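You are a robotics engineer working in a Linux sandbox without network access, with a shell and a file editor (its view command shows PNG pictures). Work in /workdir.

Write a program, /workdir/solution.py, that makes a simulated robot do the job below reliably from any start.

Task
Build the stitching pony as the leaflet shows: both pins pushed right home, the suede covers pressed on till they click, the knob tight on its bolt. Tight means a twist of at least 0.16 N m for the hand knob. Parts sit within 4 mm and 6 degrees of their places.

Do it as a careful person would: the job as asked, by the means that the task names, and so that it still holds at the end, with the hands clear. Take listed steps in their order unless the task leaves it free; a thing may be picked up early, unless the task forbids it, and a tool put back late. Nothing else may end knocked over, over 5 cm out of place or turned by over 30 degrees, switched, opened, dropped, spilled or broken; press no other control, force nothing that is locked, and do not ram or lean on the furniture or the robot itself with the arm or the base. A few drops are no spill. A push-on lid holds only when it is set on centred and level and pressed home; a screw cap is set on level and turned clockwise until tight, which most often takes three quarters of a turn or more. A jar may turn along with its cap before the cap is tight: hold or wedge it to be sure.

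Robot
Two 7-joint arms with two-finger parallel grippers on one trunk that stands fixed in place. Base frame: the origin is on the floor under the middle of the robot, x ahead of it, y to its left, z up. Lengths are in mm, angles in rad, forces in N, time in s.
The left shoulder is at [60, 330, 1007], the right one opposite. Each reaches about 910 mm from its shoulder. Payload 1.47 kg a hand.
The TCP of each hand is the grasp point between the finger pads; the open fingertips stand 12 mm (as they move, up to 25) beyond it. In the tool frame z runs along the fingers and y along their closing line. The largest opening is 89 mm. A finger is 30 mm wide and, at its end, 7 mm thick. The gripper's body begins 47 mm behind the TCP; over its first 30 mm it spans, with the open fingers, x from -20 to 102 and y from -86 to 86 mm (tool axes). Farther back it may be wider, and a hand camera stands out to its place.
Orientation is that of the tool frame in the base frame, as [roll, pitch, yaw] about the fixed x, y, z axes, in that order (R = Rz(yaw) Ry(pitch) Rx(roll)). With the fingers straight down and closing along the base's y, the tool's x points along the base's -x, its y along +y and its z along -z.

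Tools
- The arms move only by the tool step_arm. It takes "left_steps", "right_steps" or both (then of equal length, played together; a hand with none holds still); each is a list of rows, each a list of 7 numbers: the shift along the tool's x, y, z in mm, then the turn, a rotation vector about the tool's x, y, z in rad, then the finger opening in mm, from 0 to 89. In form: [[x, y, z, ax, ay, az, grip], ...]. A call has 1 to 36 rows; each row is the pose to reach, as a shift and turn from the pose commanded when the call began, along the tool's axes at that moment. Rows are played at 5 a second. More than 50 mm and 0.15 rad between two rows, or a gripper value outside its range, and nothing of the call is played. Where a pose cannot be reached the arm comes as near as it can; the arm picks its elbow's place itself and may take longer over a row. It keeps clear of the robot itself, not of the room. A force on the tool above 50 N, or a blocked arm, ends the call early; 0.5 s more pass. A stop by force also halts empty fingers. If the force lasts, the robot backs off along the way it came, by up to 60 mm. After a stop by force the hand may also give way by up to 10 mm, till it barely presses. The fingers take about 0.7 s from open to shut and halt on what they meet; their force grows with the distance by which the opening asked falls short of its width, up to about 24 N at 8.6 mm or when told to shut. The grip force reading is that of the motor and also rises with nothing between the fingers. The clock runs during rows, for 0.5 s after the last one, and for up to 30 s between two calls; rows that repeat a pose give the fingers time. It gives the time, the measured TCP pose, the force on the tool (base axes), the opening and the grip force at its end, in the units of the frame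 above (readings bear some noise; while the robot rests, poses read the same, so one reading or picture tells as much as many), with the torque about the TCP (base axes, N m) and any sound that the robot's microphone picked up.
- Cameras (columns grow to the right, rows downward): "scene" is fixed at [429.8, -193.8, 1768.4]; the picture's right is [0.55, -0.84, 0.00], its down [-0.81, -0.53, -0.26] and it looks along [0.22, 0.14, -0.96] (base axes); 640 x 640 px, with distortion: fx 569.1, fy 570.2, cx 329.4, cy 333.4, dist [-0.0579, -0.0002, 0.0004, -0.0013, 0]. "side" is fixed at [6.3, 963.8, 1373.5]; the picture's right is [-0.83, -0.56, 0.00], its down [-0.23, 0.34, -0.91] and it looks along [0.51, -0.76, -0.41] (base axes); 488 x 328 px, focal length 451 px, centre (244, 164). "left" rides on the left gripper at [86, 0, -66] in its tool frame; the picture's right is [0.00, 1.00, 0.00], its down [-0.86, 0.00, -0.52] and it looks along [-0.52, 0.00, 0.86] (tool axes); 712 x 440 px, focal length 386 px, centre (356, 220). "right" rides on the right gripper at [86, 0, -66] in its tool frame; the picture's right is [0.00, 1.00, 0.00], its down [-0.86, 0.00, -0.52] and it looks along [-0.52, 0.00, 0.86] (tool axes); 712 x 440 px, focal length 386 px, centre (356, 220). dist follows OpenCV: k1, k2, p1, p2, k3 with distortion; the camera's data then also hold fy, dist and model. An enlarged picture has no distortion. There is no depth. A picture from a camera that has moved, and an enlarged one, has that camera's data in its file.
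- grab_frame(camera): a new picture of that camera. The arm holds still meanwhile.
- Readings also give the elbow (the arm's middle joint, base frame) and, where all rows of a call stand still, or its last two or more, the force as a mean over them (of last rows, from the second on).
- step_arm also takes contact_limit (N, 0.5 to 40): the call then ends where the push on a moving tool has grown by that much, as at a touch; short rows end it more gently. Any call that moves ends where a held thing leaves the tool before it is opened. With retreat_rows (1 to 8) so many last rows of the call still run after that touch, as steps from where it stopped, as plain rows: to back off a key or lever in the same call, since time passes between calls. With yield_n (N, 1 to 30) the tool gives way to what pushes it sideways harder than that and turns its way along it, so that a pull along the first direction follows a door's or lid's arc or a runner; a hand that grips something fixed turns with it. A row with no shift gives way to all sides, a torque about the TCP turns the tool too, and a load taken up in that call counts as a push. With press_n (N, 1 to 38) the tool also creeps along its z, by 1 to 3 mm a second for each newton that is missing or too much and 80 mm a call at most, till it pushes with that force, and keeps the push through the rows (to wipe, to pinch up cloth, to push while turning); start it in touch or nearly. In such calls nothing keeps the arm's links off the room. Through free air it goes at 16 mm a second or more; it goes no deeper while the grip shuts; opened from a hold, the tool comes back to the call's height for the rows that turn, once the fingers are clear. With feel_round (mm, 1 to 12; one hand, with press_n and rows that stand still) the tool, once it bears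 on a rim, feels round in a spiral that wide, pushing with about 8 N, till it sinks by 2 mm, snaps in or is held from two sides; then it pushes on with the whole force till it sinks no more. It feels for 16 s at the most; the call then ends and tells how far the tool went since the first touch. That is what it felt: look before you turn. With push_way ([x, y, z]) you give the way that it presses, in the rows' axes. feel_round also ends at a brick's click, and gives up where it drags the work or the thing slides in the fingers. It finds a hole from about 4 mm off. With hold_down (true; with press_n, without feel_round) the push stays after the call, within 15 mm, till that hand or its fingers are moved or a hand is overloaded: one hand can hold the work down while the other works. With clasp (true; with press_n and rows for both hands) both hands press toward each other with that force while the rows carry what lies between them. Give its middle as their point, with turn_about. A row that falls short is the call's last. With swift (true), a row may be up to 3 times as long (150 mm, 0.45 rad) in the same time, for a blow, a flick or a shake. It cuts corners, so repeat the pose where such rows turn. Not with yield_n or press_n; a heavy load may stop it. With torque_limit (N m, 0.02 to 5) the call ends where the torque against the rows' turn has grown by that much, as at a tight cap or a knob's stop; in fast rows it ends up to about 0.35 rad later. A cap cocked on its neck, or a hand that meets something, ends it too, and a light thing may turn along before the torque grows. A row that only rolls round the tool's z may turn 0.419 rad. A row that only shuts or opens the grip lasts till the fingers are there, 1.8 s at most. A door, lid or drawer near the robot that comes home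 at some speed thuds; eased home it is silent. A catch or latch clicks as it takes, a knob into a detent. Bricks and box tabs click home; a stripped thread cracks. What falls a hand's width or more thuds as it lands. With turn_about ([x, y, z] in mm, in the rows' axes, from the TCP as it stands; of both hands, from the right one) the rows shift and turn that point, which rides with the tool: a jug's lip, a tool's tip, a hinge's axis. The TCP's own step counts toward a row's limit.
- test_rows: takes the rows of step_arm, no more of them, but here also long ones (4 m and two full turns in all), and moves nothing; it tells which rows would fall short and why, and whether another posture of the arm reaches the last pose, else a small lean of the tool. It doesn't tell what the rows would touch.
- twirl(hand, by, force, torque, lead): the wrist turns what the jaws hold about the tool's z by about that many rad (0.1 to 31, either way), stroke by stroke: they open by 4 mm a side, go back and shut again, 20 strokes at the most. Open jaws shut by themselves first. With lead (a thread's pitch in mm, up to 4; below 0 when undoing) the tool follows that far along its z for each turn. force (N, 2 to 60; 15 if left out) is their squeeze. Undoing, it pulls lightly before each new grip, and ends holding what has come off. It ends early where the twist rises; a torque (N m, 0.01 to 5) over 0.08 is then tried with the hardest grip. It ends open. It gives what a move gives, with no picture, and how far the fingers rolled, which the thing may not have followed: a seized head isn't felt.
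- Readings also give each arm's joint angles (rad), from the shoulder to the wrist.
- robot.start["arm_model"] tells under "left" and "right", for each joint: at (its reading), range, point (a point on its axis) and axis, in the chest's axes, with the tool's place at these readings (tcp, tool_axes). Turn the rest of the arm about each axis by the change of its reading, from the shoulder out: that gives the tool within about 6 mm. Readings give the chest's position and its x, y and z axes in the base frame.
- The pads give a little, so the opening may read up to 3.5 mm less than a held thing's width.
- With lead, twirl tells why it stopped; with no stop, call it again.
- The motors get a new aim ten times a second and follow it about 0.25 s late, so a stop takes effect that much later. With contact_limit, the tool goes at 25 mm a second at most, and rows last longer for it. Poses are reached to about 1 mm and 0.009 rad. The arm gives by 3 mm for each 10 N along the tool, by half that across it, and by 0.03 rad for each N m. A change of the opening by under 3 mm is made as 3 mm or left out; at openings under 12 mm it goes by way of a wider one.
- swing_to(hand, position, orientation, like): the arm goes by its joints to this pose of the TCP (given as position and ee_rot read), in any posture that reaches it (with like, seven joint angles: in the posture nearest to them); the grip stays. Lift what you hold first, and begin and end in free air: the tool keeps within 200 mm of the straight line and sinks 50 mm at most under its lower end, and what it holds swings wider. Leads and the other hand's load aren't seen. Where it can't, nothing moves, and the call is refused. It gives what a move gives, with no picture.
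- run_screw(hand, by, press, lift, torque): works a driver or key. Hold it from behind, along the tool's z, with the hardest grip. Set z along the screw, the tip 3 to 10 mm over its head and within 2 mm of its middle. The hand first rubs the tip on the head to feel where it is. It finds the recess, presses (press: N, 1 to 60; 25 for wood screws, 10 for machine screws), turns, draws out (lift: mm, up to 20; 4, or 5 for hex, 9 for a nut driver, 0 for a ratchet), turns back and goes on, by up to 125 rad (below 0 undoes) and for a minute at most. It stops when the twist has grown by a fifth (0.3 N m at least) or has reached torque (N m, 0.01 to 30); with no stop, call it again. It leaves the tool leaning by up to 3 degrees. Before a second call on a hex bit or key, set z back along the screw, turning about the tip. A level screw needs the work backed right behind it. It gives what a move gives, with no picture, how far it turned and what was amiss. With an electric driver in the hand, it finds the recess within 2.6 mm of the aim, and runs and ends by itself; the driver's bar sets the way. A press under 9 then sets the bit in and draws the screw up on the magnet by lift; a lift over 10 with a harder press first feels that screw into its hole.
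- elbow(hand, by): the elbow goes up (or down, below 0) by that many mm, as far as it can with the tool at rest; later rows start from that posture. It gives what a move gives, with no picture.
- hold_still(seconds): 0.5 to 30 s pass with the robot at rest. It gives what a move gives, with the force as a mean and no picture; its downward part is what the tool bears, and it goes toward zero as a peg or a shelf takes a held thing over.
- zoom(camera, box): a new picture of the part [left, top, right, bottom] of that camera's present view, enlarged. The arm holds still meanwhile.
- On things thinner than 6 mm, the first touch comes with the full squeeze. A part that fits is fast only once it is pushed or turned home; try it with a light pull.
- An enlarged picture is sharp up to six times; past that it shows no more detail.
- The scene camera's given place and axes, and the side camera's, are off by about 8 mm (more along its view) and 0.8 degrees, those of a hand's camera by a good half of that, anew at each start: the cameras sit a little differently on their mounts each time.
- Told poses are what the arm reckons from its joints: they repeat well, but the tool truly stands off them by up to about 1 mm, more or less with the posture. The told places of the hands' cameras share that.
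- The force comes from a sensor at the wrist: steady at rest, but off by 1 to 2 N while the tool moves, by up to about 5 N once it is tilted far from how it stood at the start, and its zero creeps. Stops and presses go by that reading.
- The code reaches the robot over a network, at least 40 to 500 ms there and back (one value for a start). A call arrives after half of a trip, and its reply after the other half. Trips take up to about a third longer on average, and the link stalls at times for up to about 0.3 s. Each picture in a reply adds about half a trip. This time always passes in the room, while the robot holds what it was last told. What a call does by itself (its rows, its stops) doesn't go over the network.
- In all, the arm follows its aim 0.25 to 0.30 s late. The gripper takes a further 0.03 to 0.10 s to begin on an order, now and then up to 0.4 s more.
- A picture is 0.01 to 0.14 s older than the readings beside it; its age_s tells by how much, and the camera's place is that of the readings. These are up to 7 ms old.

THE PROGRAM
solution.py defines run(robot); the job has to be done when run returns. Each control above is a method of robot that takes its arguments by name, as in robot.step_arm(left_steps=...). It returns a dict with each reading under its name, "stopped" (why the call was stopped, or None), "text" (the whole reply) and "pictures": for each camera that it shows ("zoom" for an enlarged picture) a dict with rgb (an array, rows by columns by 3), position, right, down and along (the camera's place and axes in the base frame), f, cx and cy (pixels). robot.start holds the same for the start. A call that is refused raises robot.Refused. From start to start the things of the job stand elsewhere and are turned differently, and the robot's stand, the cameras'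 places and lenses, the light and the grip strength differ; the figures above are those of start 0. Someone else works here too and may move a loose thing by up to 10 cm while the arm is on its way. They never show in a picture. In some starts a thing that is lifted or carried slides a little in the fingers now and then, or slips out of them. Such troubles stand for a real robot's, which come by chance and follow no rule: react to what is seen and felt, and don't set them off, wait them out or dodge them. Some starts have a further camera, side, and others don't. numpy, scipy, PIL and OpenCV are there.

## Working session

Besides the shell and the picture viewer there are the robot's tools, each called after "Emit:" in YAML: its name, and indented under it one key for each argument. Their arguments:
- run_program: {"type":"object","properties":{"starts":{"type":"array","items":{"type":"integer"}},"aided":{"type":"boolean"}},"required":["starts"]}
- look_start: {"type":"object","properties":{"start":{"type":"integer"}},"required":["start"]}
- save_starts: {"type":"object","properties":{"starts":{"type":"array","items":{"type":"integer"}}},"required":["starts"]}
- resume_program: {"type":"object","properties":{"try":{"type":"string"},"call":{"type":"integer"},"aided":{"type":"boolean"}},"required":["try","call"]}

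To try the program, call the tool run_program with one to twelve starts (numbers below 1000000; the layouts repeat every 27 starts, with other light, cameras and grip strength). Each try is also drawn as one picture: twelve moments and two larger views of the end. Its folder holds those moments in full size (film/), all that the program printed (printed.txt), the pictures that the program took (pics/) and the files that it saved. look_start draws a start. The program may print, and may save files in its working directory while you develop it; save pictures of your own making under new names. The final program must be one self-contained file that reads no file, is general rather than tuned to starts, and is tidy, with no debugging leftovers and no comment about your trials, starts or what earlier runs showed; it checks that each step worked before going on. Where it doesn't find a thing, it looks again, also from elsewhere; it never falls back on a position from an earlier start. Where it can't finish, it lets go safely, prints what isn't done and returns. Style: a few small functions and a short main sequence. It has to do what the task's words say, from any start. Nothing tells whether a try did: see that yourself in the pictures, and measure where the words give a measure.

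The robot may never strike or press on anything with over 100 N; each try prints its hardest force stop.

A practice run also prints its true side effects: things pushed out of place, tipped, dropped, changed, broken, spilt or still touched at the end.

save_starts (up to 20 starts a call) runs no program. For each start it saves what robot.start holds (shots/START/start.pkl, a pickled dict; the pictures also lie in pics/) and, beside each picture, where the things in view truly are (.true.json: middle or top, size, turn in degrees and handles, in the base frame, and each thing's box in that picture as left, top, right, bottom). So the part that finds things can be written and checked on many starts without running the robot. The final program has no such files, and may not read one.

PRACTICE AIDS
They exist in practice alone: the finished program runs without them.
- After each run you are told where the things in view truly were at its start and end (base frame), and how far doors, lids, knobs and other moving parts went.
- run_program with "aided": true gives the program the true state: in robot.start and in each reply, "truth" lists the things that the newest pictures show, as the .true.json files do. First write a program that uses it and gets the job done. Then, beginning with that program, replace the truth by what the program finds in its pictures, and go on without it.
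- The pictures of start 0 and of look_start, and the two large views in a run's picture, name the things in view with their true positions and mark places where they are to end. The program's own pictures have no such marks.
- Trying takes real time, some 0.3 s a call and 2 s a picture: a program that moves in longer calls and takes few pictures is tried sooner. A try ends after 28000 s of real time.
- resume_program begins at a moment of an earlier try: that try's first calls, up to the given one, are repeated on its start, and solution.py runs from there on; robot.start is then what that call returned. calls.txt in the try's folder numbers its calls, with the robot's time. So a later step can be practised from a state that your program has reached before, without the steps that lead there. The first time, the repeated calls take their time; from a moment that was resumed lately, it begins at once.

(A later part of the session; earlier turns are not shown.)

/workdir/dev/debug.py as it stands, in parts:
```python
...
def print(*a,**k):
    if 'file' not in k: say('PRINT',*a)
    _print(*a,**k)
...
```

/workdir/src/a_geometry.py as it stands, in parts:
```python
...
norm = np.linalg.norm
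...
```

```bash
cd /workdir; grep -H " load " runs/040_start*/log.txt runs/037_start*/log.txt | python3 -c "
import sys,re,numpy as np
last={}
for l in sys.stdin:
    m=re.match(r'runs/(\S+)/log.txt:\[(\d+) .*load (\w+) tool d \[(.*?)\] r \[(.*?)\] share (\S+) (\d) views true\[(.*?)\]',l)
    if not m: continue
    d,r,t=[np.array(m[k].split(),float) for k in (4,5,8)]
    if np.linalg.norm(d)>1.5 or np.linalg.norm(r)>2.5: print(m[1][1:],m[2],m[3],'d',d,'r',r,m[6],m[7],'err',t)
"
```

```text
40_start0 280 pin d [ 0.4 -1.4 -0.4] r [ 0.5 -0.8 -1. ] 0.82/351 3 err [-0.2 -0.4  0.3]
40_start0 476 washer d [ 0.5 -0.4  1.5] r [ 0.2 -2.4 -0.6] 0.84/135 3 err [-0.1 -0.3  1.3]
40_start1 73 base d [-1.7 -0.1 -0.8] r [ 0.4 -0.3 -0.3] 0.79/260 1 err [1.3 0.3 1.2]
40_start1 147 jaw d [ 2.1  0.7 -1.1] r [ 0.  -0.6  0.1] 0.64/405 3 err [-0.7  0.9 -3.4]
40_start1 272 pin d [ 2.4  0.7 -2.5] r [-0.2 -0.2 -0.3] 0.82/372 3 err [-0.4 -0.4 -0.3]
40_start1 368 cover d [-2.7  0.  -0.4] r [-0.  -2.4  0. ] 0.81/326 3 err [1.1 0.7 0.3]
40_start1 374 cover d [ 0.8 -0.   0.3] r [-0.   3.8  0. ] 0.83/336 3 err [1.2 0.4 0.1]
40_start1 646 washer d [-1.6  0.9  0.5] r [-0.5  1.8  1.4] 0.81/158 3 err [0.5 2.  0.7]
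40_start1 697 knob d [ 0.5  0.7 -1.8] r [ 0.8  0.9 -0.2] 0.73/275 3 err [-0.1  1.3  1.6]
40_start1 839 wax d [ 0.7  1.4 -1.8] r [ 0.5 -1.  -1.6] 0.92/254 3 err [1.  1.6 1.8]
40_start1 928 post d [-4.4  0.7  2.1] r [-0.8 -2.7  1.2] 0.82/132 2 err [1.  1.2 0.2]
40_start1 970 reel d [2.2 0.1 0.2] r [0.3 4.8 0.2] 0.74/267 2 err [4.  0.6 1.1]
40_start14 253 pin d [-1.6  0.1 -1. ] r [-0.1 -0.5  0. ] 0.73/173 2 err [-0.5  0.5  0.9]
40_start14 372 cover d [-1.4 -0.3 -0.2] r [ 0.   2.7 -0. ] 0.79/435 3 err [1.2 1.4 0.8]
40_start14 471 washer d [0.8 0.  1.3] r [-0.   1.1 -0. ] 0.82/183 3 err [0.5 0.6 0.7]
40_start14 502 washer d [ 2.7  0.4 -2.1] r [-0.3 -5.8 -0.6] 0.84/70 2 err [-0.9 -2.9  1.5]
40_start15 429 cover d [-1.1 -0.  -1.2] r [ 0. -0. -0.] 0.82/402 3 err [ 0.2  0.9 -1.1]
40_start15 520 washer d [-1.8  0.5  0.8] r [-0.3  2.1  0.8] 0.85/165 3 err [ 0.5 -0.2 -0.6]
40_start15 570 knob d [-0.1  0.5 -0.1] r [ 0.3  3.  -0.1] 0.69/301 3 err [-0.7  1.7  0.6]
40_start15 719 wax d [-1.7  0.8  1. ] r [ 0.2 -0.9 -1. ] 0.93/265 3 err [ 0.1  1.2 -0.3]
40_start15 787 reel d [-1.7  0.5  0.9] r [ 0.9 -0.7  0. ] 0.79/263 2 err [ 0.   0.  -0.7]
40_start16 134 jaw d [-0.4  0.2  3.3] r [-0.   0.6 -0. ] 0.78/518 3 err [-1.1  1.2 -1.1]
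40_start16 140 jaw d [ 0.9  0.  -1.7] r [-0.   0.4  0. ] 0.82/433 3 err [-0.6 -0.6 -0.7]
40_start16 166 jaw d [2.1 0.5 0.7] r [-0.  -0.2  0. ] 0.85/289 2 err [-0.   1.2 -0.2]
40_start16 281 pin d [ 2.2  1.  -0.9] r [-0.2 -0.9  0.7] 0.89/228 3 err [-0.4  0.4  1.3]
40_start16 507 washer d [ 3.1  0.2 -3.1] r [-0.2 -4.1 -0.3] 0.87/64 2 err [-1.2 -5.3  2.8]
40_start16 681 wax d [ 2.2  0.4 -1. ] r [ 0.  -1.8 -0.5] 0.93/234 3 err [-0.4  0.1  1.1]
40_start16 748 reel d [ 1.9  0.2 -2.9] r [-0.3  6.   0.2] 0.71/216 2 err [-1.9  1.2  0.8]
40_start17 134 jaw d [5.2 0.9 2.9] r [-0.1 -0.2 -0. ] 0.83/369 2 err [1.2 0.9 0.2]
40_start17 391 bolt d [-1.3  0.4 -0.9] r [-0.1 -0.7 -0.4] 0.77/498 3 err [ 0.4  1.6 -0.3]
40_start17 492 knob d [-0.1  0.2  0.2] r [0.4 3.5 0.4] 0.75/332 3 err [-0.5  1.3  1.1]
40_start18 151 jaw d [ 0.7 -0.   1.4] r [ 0.   0.3 -0. ] 0.74/632 3 err [ 0.6 -0.7  0.4]
40_start18 249 jaw d [ 0.6 -0.  -1.7] r [-0.   2.4  0. ] 0.75/503 3 err [1.1 0.  1.2]
40_start18 288 pin d [-2.4 -0.2 -3.7] r [0.2 3.1 0.2] 0.91/305 3 err [-0.3  0.3  0.1]
40_start18 426 cover d [-0.8  0.   1. ] r [-0.  -5.3  0. ] 0.85/356 3 err [ 1.2 -0.2  2.4]
40_start18 462 bolt d [ 0.7 -0.2  1.5] r [0.1 1.1 0.2] 0.82/304 3 err [ 1.4 -0.2  2.1]
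40_start18 474 bolt d [-1.3 -0.9 -2.7] r [ 0.4 -4.8  0.6] 0.88/253 3 err [ 0.4 -0.1  5.2]
40_start18 656 knob d [-1.   0.4  0.4] r [-0.6  2.6  1. ] 0.75/348 3 err [ 0.5  0.  -0. ]
40_start19 493 cover d [-1.6  0.1 -0.5] r [ 0.   4.1 -0. ] 0.78/443 3 err [-0.3  0.   3.2]
40_start19 499 cover d [ 0.2 -0.   0.6] r [ 0.   2.7 -0. ] 0.67/440 3 err [-0.1 -0.7  4.1]
40_start19 567 cover d [ 0.8 -0.1  0. ] r [-0.   5.3  0. ] 0.89/336 3 err [-0.3 -1.   0.6]
40_start19 605 cover d [-0.   0.   1.6] r [-0.  -1.7  0. ] 0.80/449 3 err [-0.4 -0.7  0.8]
40_start19 749 knob d [ 1.  -0.3 -1.5] r [-0.4  4.2  0.3] 0.74/262 3 err [ 0.6 -2.2  1.1]
40_start19 891 wax d [-3.2 -0.9 -0.2] r [-0.2 -1.4  1.1] 0.93/181 2 err [ 0.4 -1.1  0.9]
40_start4 145 jaw d [-1.2  0.   1. ] r [-0.   1.4  0. ] 0.64/102 1 err [1.3 2.1 1.2]
40_start4 200 jaw d [-0.6  1.2  1.1] r [-0.1 -0.5  0.1] 0.92/290 2 err [0.4 0.7 0.7]
40_start4 289 pin d [ 0.3  0.2 -3.9] r [-0.2 -5.5 -0. ] 0.84/242 2 err [0.2 1.7 0. ]
40_start4 441 cover d [-0.6  0.1  1.1] r [-0.   4.5  0. ] 0.77/429 3 err [ 0.1  2.1 -0.4]
40_start4 499 bolt d [-3.5  1.1 -5.4] r [-0.6 -7.9 -0.6] 0.68/237 3 err [ 0.1 -0.2 -1. ]
40_start4 513 bolt d [ 0.1  1.5 -1.1] r [-0.6 -3.4 -1.4] 0.80/268 3 err [ 1.5  0.9 -1.4]
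40_start4 520 bolt d [-0.9 -0.  -2.6] r [-0.1 -5.8  0.1] 0.83/275 3 err [0.7 0.3 1.4]
40_start4 607 knob d [-1.5  0.6 -3.2] r [0.5 1.9 0.3] 0.71/288 3 err [-0.5  0.4  2. ]
40_start4 797 post d [ 1.2 -0.1 -5.1] r [0.4 1.2 0.3] 0.68/160 3 err [0.4 2.2 6.5]
40_start4 851 post d [ 2.  -0.1 -2.2] r [ 0.2 -0.6  0.2] 0.69/154 3 err [0.5 2.2 8.8]
40_start4 1168 post d [ 2.4  0.1 -2.6] r [ 0.3 -2.1  0.1] 0.73/116 3 err [0.4 1.7 3. ]
40_start4 1204 reel d [-1.8  0.5  2. ] r [ 1.  -0.8  0.1] 0.77/369 3 err [ 1.2  0.4 -0.5]
40_start6 344 pin d [ 4.6  0.9 -0.7] r [ 0.  -0.6 -0.8] 0.83/192 2 err [-0.3  0.4  0.2]
40_start6 425 cover d [ 1.  -0.2 -0.2] r [ 0.  -6.8 -0. ] 0.81/439 3 err [ 1.3 -0.3 -0.6]
40_start6 430 cover d [-0.2  0.1  1.2] r [0.  5.8 0. ] 0.82/293 3 err [ 1.3  1.2 -0.8]
40_start6 622 knob d [-0.6  0.6 -0.8] r [ 0.5  3.8 -0.1] 0.76/309 3 err [-0.3  0.8  0.9]
40_start6 765 wax d [-0.9  1.  -1.1] r [ 0.3 -0.4 -1.3] 0.92/181 2 err [0.2 1.1 1. ]
40_start6 796 post d [ 1.4  0.7 -0.2] r [-0.6 -1.8  1.1] 0.83/110 2 err [ 0.7 -0.8 -1.3]
37_start10 71 base d [ 0.7 -1.3  0.4] r [ 0.   0.1 -0.2] 0.87/289 1 err [-1.7 -0.4  0.7]
37_start10 100 spacer d [-0.3 -0.2  1.5] r [ 0.   0.4 -0. ] 0.79/162 2 err [-0.8 -0.9 -0. ]
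37_start10 173 jaw d [ 1.4 -0.6 -1.9] r [-0.1  0.1 -0.2] 0.73/678 3 err [-2.   0.6  1.7]
37_start10 268 pin d [-1.3 -0.8  0.8] r [0.1 0.5 0.5] 0.84/373 3 err [-0.3  0.7  0.6]
37_start10 339 cover d [ 1.3 -0.1 -1.2] r [ 0.   1.7 -0. ] 0.83/405 3 err [-0.9  1.  -0. ]
37_start10 403 cover d [ 0.8  0.  -0.7] r [-0.  -2.6  0. ] 0.90/280 3 err [-0.4  0.5 -0.8]
37_start10 447 bolt d [-2.6 -1.5 -5.2] r [ 0.8 -8.   1.2] 0.70/320 3 err [-3.   1.2  5.6]
37_start10 489 bolt d [2.2 0.9 4.2] r [-0.3  6.7 -0.9] 0.75/217 3 err [-2.2  0.2  1.9]
37_start10 517 bolt d [-1.2 -0.7 -2.1] r [ 0.3 -3.   0.6] 0.77/240 3 err [-2.4  0.2  4.9]
37_start10 524 bolt d [2.2 1.2 4.1] r [-0.4  5.8 -1.1] 0.79/206 3 err [-1.6 -0.5  0.3]
37_start10 606 bolt d [-1.4 -0.7  1. ] r [-0.1  0.3  0.4] 0.76/421 3 err [-2.1 -1.2  0. ]
37_start10 623 bolt d [ 2.5  0.5 -1.7] r [-0.2 -1.1 -0.3] 0.79/74 3 err [-1.9  1.4  0.4]
37_start10 708 knob d [-1.3 -0.7  1. ] r [-0.2  2.  -0.1] 0.70/316 3 err [-0.7 -0.5  0.5]
37_start10 856 wax d [-0.9 -1.4  0.4] r [-0.2 -1.9  1.8] 0.89/251 3 err [-1.1 -0.1  0.8]
37_start11 373 bolt d [-0.9 -1.1  2.4] r [0.7 0.  1. ] 0.78/454 3 err [-0.  -2.   0.4]
37_start11 424 washer d [ 0.7  0.4 -0.7] r [-0.4  2.4  0.7] 0.87/163 3 err [-0.4  0.3  1.5]
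37_start11 506 knob d [ 1.2  0.1 -0.9] r [-0.1  1.8  0.3] 0.78/245 3 err [ 0.  -1.5  1.4]
37_start12 139 jaw d [ 2.7 -0.3  3. ] r [-0.1 -0.   0.1] 0.85/523 3 err [-0.5 -1.2  0.2]
37_start12 172 jaw d [1.2 0.3 1.3] r [-0.  -0.9  0. ] 0.91/288 2 err [-0.1 -0.4 -0.3]
37_start12 334 cover d [-1.5 -0.2 -0.1] r [0.  3.4 0. ] 0.84/425 3 err [-1.1 -0.1 -0.7]
37_start12 339 cover d [0.2 0.3 0.2] r [-0.  -3.2  0. ] 0.89/345 3 err [-0.1  0.  -0.8]
37_start12 459 washer d [-1.1 -0.1 -1.6] r [ 0.2 -3.9 -0.1] 0.86/234 3 err [-1.  -0.8  0.3]
37_start13 71 base d [-1.5 -0.7 -0.3] r [-0.2  0.  -0.2] 0.85/301 1 err [ 0.2 -1.1  1.9]
37_start13 203 jaw d [ 1.9 -0.9  5.8] r [ 0.   0.9 -0. ] 0.89/608 3 err [-0.5 -0.7  0.4]
37_start13 277 pin d [ 2.  -0.6  0.9] r [-0.1  1.1  0.4] 0.86/293 3 err [-0.6 -1.7  0.4]
37_start13 287 pin d [ 2.6 -0.1  2.9] r [-0.   1.2  0. ] 0.78/165 3 err [ 1.3  0.9 -1.4]
37_start13 308 pin d [-0.4 -0.  -1.5] r [ 0.  -1.1  0. ] 0.76/154 3 err [-0.8  1.   0. ]
37_start13 381 cover d [-0.1 -0.1  1.7] r [ 0.   5.7 -0. ] 0.84/432 3 err [ 0.1 -1.1  1.7]
37_start13 463 washer d [ 3.8 -0.4  1.5] r [0.2 0.6 0.7] 0.88/127 2 err [ 1.3 -2.9  4.3]
37_start2 242 pin d [-0.2 -0.2  1.6] r [ 0.1 -0.3  0.2] 0.91/229 2 err [-0.8  0.7  0.1]
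37_start2 288 cover d [ 1.6  0.2 -1.7] r [ 0.  -1.5 -0. ] 0.86/401 3 err [-0.4  1.5 -0.2]
37_start2 328 cover d [ 1.  -0.  -0.7] r [ 0.  11.1 -0. ] 0.86/213 2 err [-1.1 -1.7 -0.2]
37_start2 356 bolt d [-0.8  0.4 -1.5] r [-0.1 -0.5 -0.5] 0.79/507 3 err [-0.3  1.   1.1]
37_start2 394 bolt d [ 0.3  0.3 -3.2] r [-0.1 -3.4 -0.2] 0.80/140 3 err [0.1 1.2 4. ]
37_start2 411 bolt d [ 0.1  0.3 -2.9] r [-0.  -3.3 -0.2] 0.79/139 3 err [0.2 1.1 3.9]
37_start2 415 bolt d [-1.4 -0.4  3.8] r [0.1 3.1 0.5] 0.78/152 3 err [ 0.2 -0.3  0.4]
37_start2 421 bolt d [ 1.6 -0.9 -4.1] r [ 0.1 -3.4  0.8] 0.80/127 3 err [-0.2  2.1  4. ]
37_start2 432 bolt d [-1.6  0.4  0.5] r [ 0.  -1.  -0.3] 0.78/159 3 err [ 0.1 -0.6  0.9]
37_start2 445 bolt d [ 1.   0.9 -2.3] r [-0.2 -1.9 -0.8] 0.77/158 3 err [0.3 0.9 2.9]
37_start2 449 bolt d [-1.3 -0.2  0.9] r [ 0.  -0.   0.2] 0.79/156 3 err [-0.1 -0.2  1.4]
37_start2 455 bolt d [ 1.7 -0.6 -0.1] r [-0.   1.3  0.5] 0.72/145 3 err [0.7 1.6 0.9]
37_start2 459 bolt d [-1.5  0.4  0.7] r [-0.  -0.6 -0.4] 0.77/149 3 err [ 0.1 -0.5  0.3]
37_start2 472 bolt d [ 2.2 -1.1 -2.6] r [ 0.1 -1.1  1.2] 0.71/147 3 err [-0.2  2.8  2.5]
37_start2 494 bolt d [-2.2  0.7 -0.1] r [ 0.1 -2.5 -0.7] 0.81/466 3 err [-0.9 -0.1  1. ]
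37_start2 563 bolt d [ 1.1  0.3 -2.3] r [-0.1 -1.7 -0.1] 0.81/98 3 err [-0.3  0.8  2.1]
37_start2 607 bolt d [ 0.5  0.2 -1.6] r [-0.1 -1.6 -0.1] 0.78/123 3 err [-0.5  1.3  2. ]
37_start2 651 bolt d [ 1.4  0.1 -2.6] r [-0.  -2.1 -0.1] 0.80/118 3 err [0.5 2.  1.5]
37_start2 672 bolt d [-1.6 -0.  -0.7] r [ 0.1 -2.6 -0.1] 0.80/489 3 err [0.  0.3 0.4]
37_start2 781 washer d [-0.3 -0.2  2.6] r [ 0.1 -0.8  0.2] 0.88/146 2 err [ 0.4 -0.5  0.6]
37_start2 796 washer d [ 0.6 -0.1 -1.1] r [ 0.1 -3.5  0.1] 0.83/59 2 err [-0.4 -1.1  1.4]
37_start2 829 knob d [ 1.  -0.2 -0.3] r [0.3 2.8 0.1] 0.76/310 3 err [-0.8  1.1  1.4]
37_start2 1006 post d [ 1.5 -0.2 -1. ] r [ 0.3  0.5 -0.1] 0.87/129 2 err [-1.   0.6  1.4]
37_start3 291 pin d [-5.1 -0.9 -5.8] r [  0.7 -11.8   0.5] 0.89/263 3 err [ 0.1 -0.3  0.4]
37_start3 400 cover d [ 1.5  0.1 -1.3] r [ 0.   0.6 -0. ] 0.88/283 3 err [-0.7 -0.6  1.3]
37_start3 436 bolt d [0.7 0.1 1.6] r [ 0.  -1.4  0.1] 0.86/314 2 err [ 1.1 -1.  -0. ]
37_start3 695 wax d [-0.8 -0.9 -0.1] r [-0.1 -3.   1.2] 0.93/159 2 err [-0.1 -0.9  0.8]
37_start5 71 base d [ 1.8  0.  -0.2] r [ 0.1  0.1 -0.1] 0.91/281 1 err [-0.2 -0.1  0.2]
37_start5 174 jaw d [-0.5  0.4  1.5] r [-0.   0.3 -0. ] 0.87/336 2 err [-0.4  1.1  0.1]
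37_start5 212 pin d [-1.3  0.6 -1.1] r [ 0.  -1.5 -0.6] 0.86/369 3 err [-0.4  0.5  1.5]
37_start5 307 cover d [-0.9 -0.   2.7] r [-0.   6.4  0. ] 0.93/113 1 err [ 0.9 -0.2  0.1]
37_start5 405 bolt d [-0.4 -0.   1.8] r [0.5 0.7 0.2] 0.83/363 3 err [-0.   0.8  0.7]
37_start5 669 wax d [ 2.4  0.2 -0.6] r [ 0.1 -0.8 -0.2] 0.87/156 2 err [-0.8 -0.2  1.6]
37_start8 326 cover d [ 0.2  0.  -2. ] r [  0.  -11.5   0. ] 0.86/270 3 err [ 0.7  0.5 -0. ]
37_start8 395 bolt d [-1.8 -1.1 -7.5] r [ 0.7 -8.8  0.4] 0.58/492 3 err [-0.8 -3.2  2.6]
37_start8 406 bolt d [ 6.4  0.2 -0.2] r [-0.1 -2.  -0.1] 0.75/316 3 err [-0.7  2.6 -0.5]
37_start8 413 bolt d [-2.2  0.2  0.8] r [-0.2 -2.   0.1] 0.84/255 3 err [-0.3  0.3 -1.2]
37_start8 615 washer d [ 3.5 -0.3  0.8] r [ 0.5 15.  -0.6] 0.88/161 3 err [-0.8 -0.8  2. ]
```

```bash
cd /workdir && ls && wc -l src/*
```

```text
dev
pics
runs
shots
solution.py
src
start0
  238 src/a_geometry.py
  101 src/b_parts.py
  150 src/c_vision.py
  234 src/d_find.py
   84 src/e_kinematics.py
  298 src/f_arms.py
  126 src/g_grasps.py
  144 src/h_look.py
  206 src/i_seats.py
  130 src/j_hands.py
  183 src/k_fitting.py
  127 src/z_main.py
 2021 total
Leaflet order: 1 base; 2 spacer into socket middle (holes low, along base axis); 3 two jaws (bent inward); 4 two pins from opposite ends;
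5 two covers; 6 bolt from the post-hole end ("left"); 7 washer; 8 knob (hub first); 9 wax into recess + post into small hole; 10 reel on post.
Layouts (27): base any yaw; jaws standing/leaning/lying on things; covers lying; spacer sometimes lying; pins sometimes off cradle.
shots/0..19,27,28 saved (layouts 20..26 kept unseen so far). Table z=740, boards' top 749.
Table axis-aligned, 1350x800; right wall y = (mid between boards) - 675 +-15 (worst -620); leaflet = A-frame 420 wide, foot x 750-920, yaw +-15.
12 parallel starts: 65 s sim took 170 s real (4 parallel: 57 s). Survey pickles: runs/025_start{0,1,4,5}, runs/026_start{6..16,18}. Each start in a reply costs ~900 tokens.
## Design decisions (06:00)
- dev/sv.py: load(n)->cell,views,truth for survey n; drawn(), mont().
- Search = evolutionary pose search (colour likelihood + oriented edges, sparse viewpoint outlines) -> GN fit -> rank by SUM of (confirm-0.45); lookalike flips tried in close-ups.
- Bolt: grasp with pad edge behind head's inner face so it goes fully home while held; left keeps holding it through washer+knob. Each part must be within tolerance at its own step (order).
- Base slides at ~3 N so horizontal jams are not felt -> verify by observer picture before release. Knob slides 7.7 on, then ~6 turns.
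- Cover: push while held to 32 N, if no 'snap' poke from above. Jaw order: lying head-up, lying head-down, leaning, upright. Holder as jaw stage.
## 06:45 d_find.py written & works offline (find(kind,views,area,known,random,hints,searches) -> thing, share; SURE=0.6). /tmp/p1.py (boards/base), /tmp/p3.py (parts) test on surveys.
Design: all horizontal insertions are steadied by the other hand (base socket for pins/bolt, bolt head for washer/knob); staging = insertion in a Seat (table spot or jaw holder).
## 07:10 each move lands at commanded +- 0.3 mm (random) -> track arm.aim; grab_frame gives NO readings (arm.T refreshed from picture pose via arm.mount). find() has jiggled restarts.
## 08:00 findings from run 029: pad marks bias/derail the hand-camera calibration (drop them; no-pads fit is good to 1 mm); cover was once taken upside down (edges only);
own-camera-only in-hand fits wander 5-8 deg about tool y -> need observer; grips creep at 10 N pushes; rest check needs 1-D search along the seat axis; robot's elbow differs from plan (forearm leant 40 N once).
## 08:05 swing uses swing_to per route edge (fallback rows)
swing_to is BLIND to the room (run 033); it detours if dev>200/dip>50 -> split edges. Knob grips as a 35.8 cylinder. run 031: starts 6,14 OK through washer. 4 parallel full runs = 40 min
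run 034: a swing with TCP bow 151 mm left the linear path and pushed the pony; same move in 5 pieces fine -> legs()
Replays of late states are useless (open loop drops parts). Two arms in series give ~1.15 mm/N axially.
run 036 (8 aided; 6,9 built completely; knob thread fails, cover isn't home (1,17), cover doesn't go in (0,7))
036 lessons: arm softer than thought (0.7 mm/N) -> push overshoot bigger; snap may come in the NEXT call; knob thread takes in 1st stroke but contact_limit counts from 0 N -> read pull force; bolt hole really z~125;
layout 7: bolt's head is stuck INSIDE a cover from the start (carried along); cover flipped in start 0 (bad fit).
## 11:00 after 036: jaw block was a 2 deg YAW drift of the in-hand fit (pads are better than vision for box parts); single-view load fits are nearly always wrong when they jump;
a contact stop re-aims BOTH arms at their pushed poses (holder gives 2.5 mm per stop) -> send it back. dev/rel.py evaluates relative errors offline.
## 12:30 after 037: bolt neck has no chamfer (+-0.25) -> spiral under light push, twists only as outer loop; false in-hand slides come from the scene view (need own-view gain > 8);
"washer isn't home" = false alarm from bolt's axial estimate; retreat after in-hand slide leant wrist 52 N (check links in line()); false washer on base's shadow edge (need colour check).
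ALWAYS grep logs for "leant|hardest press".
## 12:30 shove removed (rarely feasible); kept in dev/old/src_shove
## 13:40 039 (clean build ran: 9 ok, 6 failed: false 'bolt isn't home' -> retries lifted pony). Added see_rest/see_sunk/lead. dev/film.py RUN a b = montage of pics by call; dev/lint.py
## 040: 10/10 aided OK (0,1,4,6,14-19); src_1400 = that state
```

```bash
cd /workdir && cat src/k_fitting.py
```

```text
# ---------------------------------------------------------------- fitting parts

PROBES = np.vstack([0 * Z, ring(1.3, 0, 5)[[0, 2, 4, 1, 3]], ring(2.5, 0, 7)[[3, 0, 4, 1, 5, 2, 6]]])
TWISTS = rad([0, 4, -4, 0, 8, -8, 12, -12, 17, -17, 22, -22, 0])
ENOUGH = {"pin": 20, "cover": 10, "bolt": 9}  # how far a part that has gone in may still stand out, if not 5 mm
FIRM = 35
PITCH, TIGHT = 1.5, 0.28


def push(arm, tool, axis, force, pace=1.6):
    """Go along the axis through the tool pose until the push has grown by the force. A hand that gives way to it is sent back."""
    anchor = arm.other.aim
    if arm.line(shift((4 + 0.3 * force) * axis) @ tool, pace, contact_limit=force) and arm.other.span is not None:
        arm.other.line(anchor, 2)


def wiggle(arm, tool, axis):
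    """Circle outward and back round the tool pose, so that a close fit that bears on its rim finds the hole."""
    shares = np.linspace(-1, 1, 72)
    spiral = 2.5 * (1 - np.abs(shares))[:, None] * np.c_[np.cos(28 * shares), np.sin(28 * shares), 0 * shares]
    arm.line(tool, 2)
    arm.play([shift(point) @ tool for point in apply(frame(axis, X), spiral)])


def click(arm, thing, tool, axis, reach):
    """Push on past the tool pose, bit by bit, until the part clicks or the push is firm. Gives whether it came to that."""
    for depth in range(6, reach, 3):
        if arm.line(shift(depth * axis) @ tool, 1.5) or thing.fast or -arm.read("force") @ axis > FIRM:
            return True


def screw(arm, angle, pace, lead=PITCH, **options):
    """Roll the tool by the angle, following the thread. Gives how far it turned, and whether that was stopped."""
    start, angles = arm.aim, np.linspace(0, angle, int(abs(angle) / pace) + 2)[1:]
    stopped = arm.play([start @ turn(a * Z) @ shift(0, 0, lead * a / 2 / np.pi) for a in angles], **options)
    return rotvec(inv(start) @ arm.aim)[2], bool(stopped)


def start_thread(arm, idle):
    """Turn the knob under a light push. Gives whether a light pull then shows that the thread has taken it."""
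    turned, _ = screw(arm, STROKE, 0.2, press_n=5)
    arm.line(arm.aim @ shift(0, 0, -13), 1.5)
    arm.load.fast = (arm.read("force") - idle) @ arm.T[:3, 2] > 3
    if arm.load.fast:
        arm.line(arm.aim @ shift(0, 0, 8), 2)
    else:
        screw(arm, -turned, 0.3)
    return arm.load.fast


def insert(arm, seat, aim):
    """Push the load into its seat; where it bears on a rim, measure again and try a little to the side."""
    thing, short, twists = arm.load, seat.depth, iter(TWISTS)
    enough, force = (ENOUGH.get(thing.kind, 5), 10 if thing.kind == "cover" else 6) if seat.host else (5, 6)
    for probe in PROBES[:2 if not seat.host else 6 if thing.kind == "cover" else None]:
        see_load(arm, see_seat(arm, seat), seat)
        deep = short < seat.depth - 20
        twist = turn(next(twists) * seat.axis, seat.T[:3, 3]) if thing.kind == "bolt" and deep else np.eye(4)
        tool = shift(apply(frame(seat.axis, X), probe) / (1 + deep)) @ twist @ aim()
        leeway = enough - 3 if seat.host and thing.kind in ("pin", "bolt") else seat.spare
        if gap(apply(shift(-leeway * seat.axis) @ tool, hand_points(arm.width, 4)), arm.obstacles()).min() < -2:
            raise Trouble(f"the {thing.kind} sits askew in the hand")
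        arm.line(shift(-(short + 4) * seat.axis) @ tool, 6)
        idle = arm.read("force")
        if deep and seat.steady:
            wiggle(arm, shift((2 - short) * seat.axis) @ tool, seat.axis)
        push(arm, tool, seat.axis, force)
        if seat.short(thing) < enough:
            see_load(arm, see_seat(arm, seat), seat)
        if seat.short(thing) < enough and not (seat.steady and thing.kind == "knob" and not start_thread(arm, idle)):
            return
        short = min((apply(seat.T, thing.shape.middle) - thing.middle) @ seat.axis, seat.depth + 1)
        arm.line(shift(-4 * seat.axis) @ arm.aim, 3)
    raise Trouble(f"the {thing.kind} doesn't go in")


def put(plan, seat):
    """Carry the load to its seat and fit it there, while the other hand holds against a sideways push."""
    arm, thing = plan.arm, plan.arm.load
    spin = min(SYMMETRIES[thing.kind], key=lambda S: norm(rotvec(inv(seat.T @ S) @ plan.end @ arm.hold)))

    def aim():
        return seat.T @ spin @ inv(arm.hold)

    arm.go(*plan.target.path(aim())[::-1])
    arm.reserve(*plan.target.path(aim()))
    if seat.host:
        watch(arm, seat)
    if seat.steady:
        see_load(arm, see_seat(arm, seat), seat)
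        steady(arm.other, seat.steady)
    try:
        insert(arm, seat, aim)
        if seat.host and thing.kind == "cover":
            click(arm, thing, aim(), seat.axis, 22)
    except Trouble:
        if arm.load:
            arm.line(plan.target.path(aim())[-1], 5)
        raise
    withdraw(arm, thing, seat)


def withdraw(arm, thing, seat):
    """Take both hands off, and look where the part has come to rest."""
    for hand in (arm, arm.other):
        if hand.span is not None:
            let_go(hand)
    if seat.carrier:
        see_rest(arm.cell, thing, seat, see_seat(arm, seat))


def pokes(thing, seat):
    """The poses of the shut hand, in the part's frame, at which the fingertips bear on the middle of the part's back."""
    axis, tools = seat.T[:3, :3].T @ seat.axis, []
    back = thing.shape.middle + axis * ((thing.shape.corners - thing.shape.middle) @ axis).min()
    for way, spin in itertools.product(np.vstack([Z, ring(0.35, 1, 8), ring(0.7, 1, 8)]), spins(12)):
        T = frame(axis, X + Y) @ frame(way, X) @ spin
        tips = apply(T, fingers(0).corners)
        tools.append(shift(back - tips[tips @ axis > (tips @ axis).max() - 0.4].mean(0)) @ T)
    return np.array(tools), np.zeros(len(tools)), 6 * (1 - np.array(tools)[:, :3, 2] @ axis)


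def press(cell, thing, seat):
    """Push a part right home with the fingertips."""
    stations = [seat.station(arm, thing, pokes(thing, seat)) for arm in seat.arms]
    if not (plan := cheapest([(station, station) for station in stations])):
        raise Trouble(f"no hand can press on the {thing.kind}")
    arm, hover, poke, short = plan.arm, plan.start @ shift(0, 0, -HOVER), inv(seat.T) @ plan.start, seat.short(thing)
    arm.other.park()
    arm.open(0)
    arm.go(hover, plan.start)
    arm.reserve(hover, plan.start)
    if seat.steady:
        steady(arm.other, seat.steady)
    see_seat(arm, seat)
    tool = seat.T @ poke
    before = shift(-(STANDOFF + max(short, 0)) * seat.axis) @ tool
    arm.line(before, 15)
    push(arm, tool, seat.axis, 10, 1)
    firm = thing.kind == "cover" and click(arm, thing, tool, seat.axis, 34)
    thing.T = shift((arm.T - tool)[:3, 3]) @ seat.T
    arm.line(before, 5)
    arm.line(hover, 15)
    arm.reserve()
    withdraw(arm, thing, seat)
    thing.fast = thing.fast or bool(firm) and seat.short(thing) < 3.5


def twist_tight(arm):
    """Turn the held knob stroke by stroke, slowly once it is snug, until the wrist feels the twist."""
    snug, idle = False, arm.read("moment")
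    for _ in range(30):
        turned = 0
        while turned < STROKE - 0.03:
            angle, stopped = screw(arm, 0.08, 0.045) if snug else screw(arm, STROKE - turned, 0.3, torque_limit=0.15)
            turned, snug, twist = turned + angle, snug or stopped, (idle - arm.read("moment")) @ arm.T[:3, 2]
            if twist > TIGHT:
                return
        arm.open(opening(arm.span))
        screw(arm, -turned, 0.4, 0)
        snug, idle = twist > 0.1, arm.read("moment")
        arm.open(0)
        if abs(arm.width - arm.span) > 5:
            raise Trouble("the hand lost its hold on the knob")
    raise Trouble("the knob doesn't get tight")


def tighten(cell, knob, seat):
    """Screw the knob tight while the other hand holds the bolt's head."""
    (arm,), spin = seat.arms, inv(seat.T) @ knob.T
    knob.T = seat.T @ frame(Z, spin[:3, 0], spin[2, 3] * Z)
    steady(arm.other, seat.steady)
    station = seat.station(arm, knob, T=knob.T)
    if not (plan := cheapest([(station, station)])):
        raise Trouble("no hand can get at the knob")
    grasp = grip(plan, knob)
    try:
        twist_tight(arm)
    finally:
        knob.T = arm.T @ inv(grasp)
    withdraw(arm, knob, seat)
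```

```bash
cd /workdir && cat src/z_main.py
```

```text
# ---------------------------------------------------------------- the job

ORDER = ("spacer", "jaw", "jaw", "pin", "pin", "cover", "cover", "bolt", "washer", "knob", "wax", "post", "reel")


def set_down(arm):
    """Put the load on a free spot, or failing that right below."""
    thing, choice = arm.load, (inv(arm.hold)[None], np.array([arm.span]), np.zeros(1))
    seats = {seat.station(arm, thing, choice): seat for seat in stages(arm.cell, thing)}
    for station, seat in seats.items():
        station.prices += seat.price / 2
    with contextlib.suppress(Trouble):
        if seats and (plan := cheapest([(station, station) for station in seats])):
            put(plan, seats[plan.target])
    if arm.load:
        if "reach" in (arm.line(shift(0, 0, TABLE - arm.T[2, 3]) @ arm.aim, 4, contact_limit=5) or ""):
            raise Trouble(f"there is no place to put the {thing.kind} down")
        let_go(arm)


def clear_hands(cell):
    """Let go of everything safely and park the arms."""
    for arm in sorted(cell.arms, key=lambda arm: bool(arm.load)):
        arm.reserve()
        if arm.span is not None and (not arm.load or arm.load.fast):
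            let_go(arm)
        elif not arm.parked:
            arm.back_off()
        if arm.load:
            set_down(arm)
        with contextlib.suppress(Trouble):
            arm.park()
    for arm in cell.arms:
        arm.park()


def fetch(cell, thing, seats):
    """Move a part to one of the seats; failing that, to a stage for a new grasp, or else make room round it. Gives the seat."""
    other = burden(cell, thing)
    found = not other and plan_move(cell, thing, seats)
    if not found and (other := other or neighbour(cell, thing)):
        locate(cell, thing := other)
        found = plan_move(cell, thing, [])
    if not found:
        raise Trouble(f"no hand can get at the {thing.kind}")
    pick(found[0], thing)
    put(*found)
    return found[1]


def lay_base(cell):
    """Turn the base so that each hand can work on one of its ends. Gives whether it lies so."""
    locate(cell, cell.base)
    seats = base_seats(cell)
    if base_price(cell, cell.base.T) < seats[0].price + 1.5:
        cell.base.place = np.eye(4)
        return True
    fetch(cell, cell.base, seats)


def is_home(thing, seat):
    if thing.kind == "knob":
        return seat.short(thing) < -5
    return thing.fast if thing.kind == "cover" else seat.short(thing) < (7 if thing.kind in ("bolt", "washer") else 3.5)


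def install(cell, kind):
    """Work on the next loose part of this kind. Gives whether it is built."""
    thing, seats = next_part(cell, kind)
    cell.snapping = thing if kind == "cover" else None
    if not see_sunk(cell, thing, seats):
        locate(cell, thing)
        see_sunk(cell, thing, seats)
    seat = min(seats, key=lambda seat: seat.short(thing))
    if not thing.fast and (kind == "knob" or not is_home(thing, seat) and seat.short(thing) > ENOUGH.get(kind, 0)):
        if (seat := fetch(cell, thing, seats)) not in seats:
            return False
    if kind == "knob":
        tighten(cell, thing, seat)
    elif kind in ENOUGH and not thing.fast and (kind == "cover" or seat.short(thing) > 1.5) and seat.short(thing) < ENOUGH[kind] + 3:
        press(cell, thing, seat)
    if not is_home(thing, seat):
        raise Trouble(f"the {kind} isn't home")
    if kind != "knob":
        thing.T = cell.base.T @ seat.place
    cell.add(thing, seat.place)
    return True


def build(cell, kind):
    """Work toward one more part of this kind, on a base that lies well. Gives whether it is built."""
    return (cell.built("base") or lay_base(cell)) and install(cell, kind)


def persist(cell, step, *arguments):
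    """Repeat a step until it tells that it is done, and start afresh after each trouble."""
    troubled = False
    for _ in range(14):
        try:
            if troubled:
                clear_hands(cell)
                if cell.built(*RESTS):
                    locate(cell, cell.base)
                elif cell.built("base"):
                    cell.base.place = None
            troubled = False
            if step(cell, *arguments):
                return
        except Trouble as trouble:
            print(f"Starting this step afresh: {trouble}")
            troubled = True
    raise Trouble("it failed too often")


def run(robot):
    cell = Cell(robot)
    try:
        persist(cell, survey)
        for kind in ORDER:
            persist(cell, build, kind)
        print("The pony is built.")
    except Trouble as trouble:
        print(f"Stopped, as {trouble}. Not done:", ", ".join(ORDER[len(cell.built(*RESTS)):]))
    with contextlib.suppress(Trouble):
        clear_hands(cell)
```

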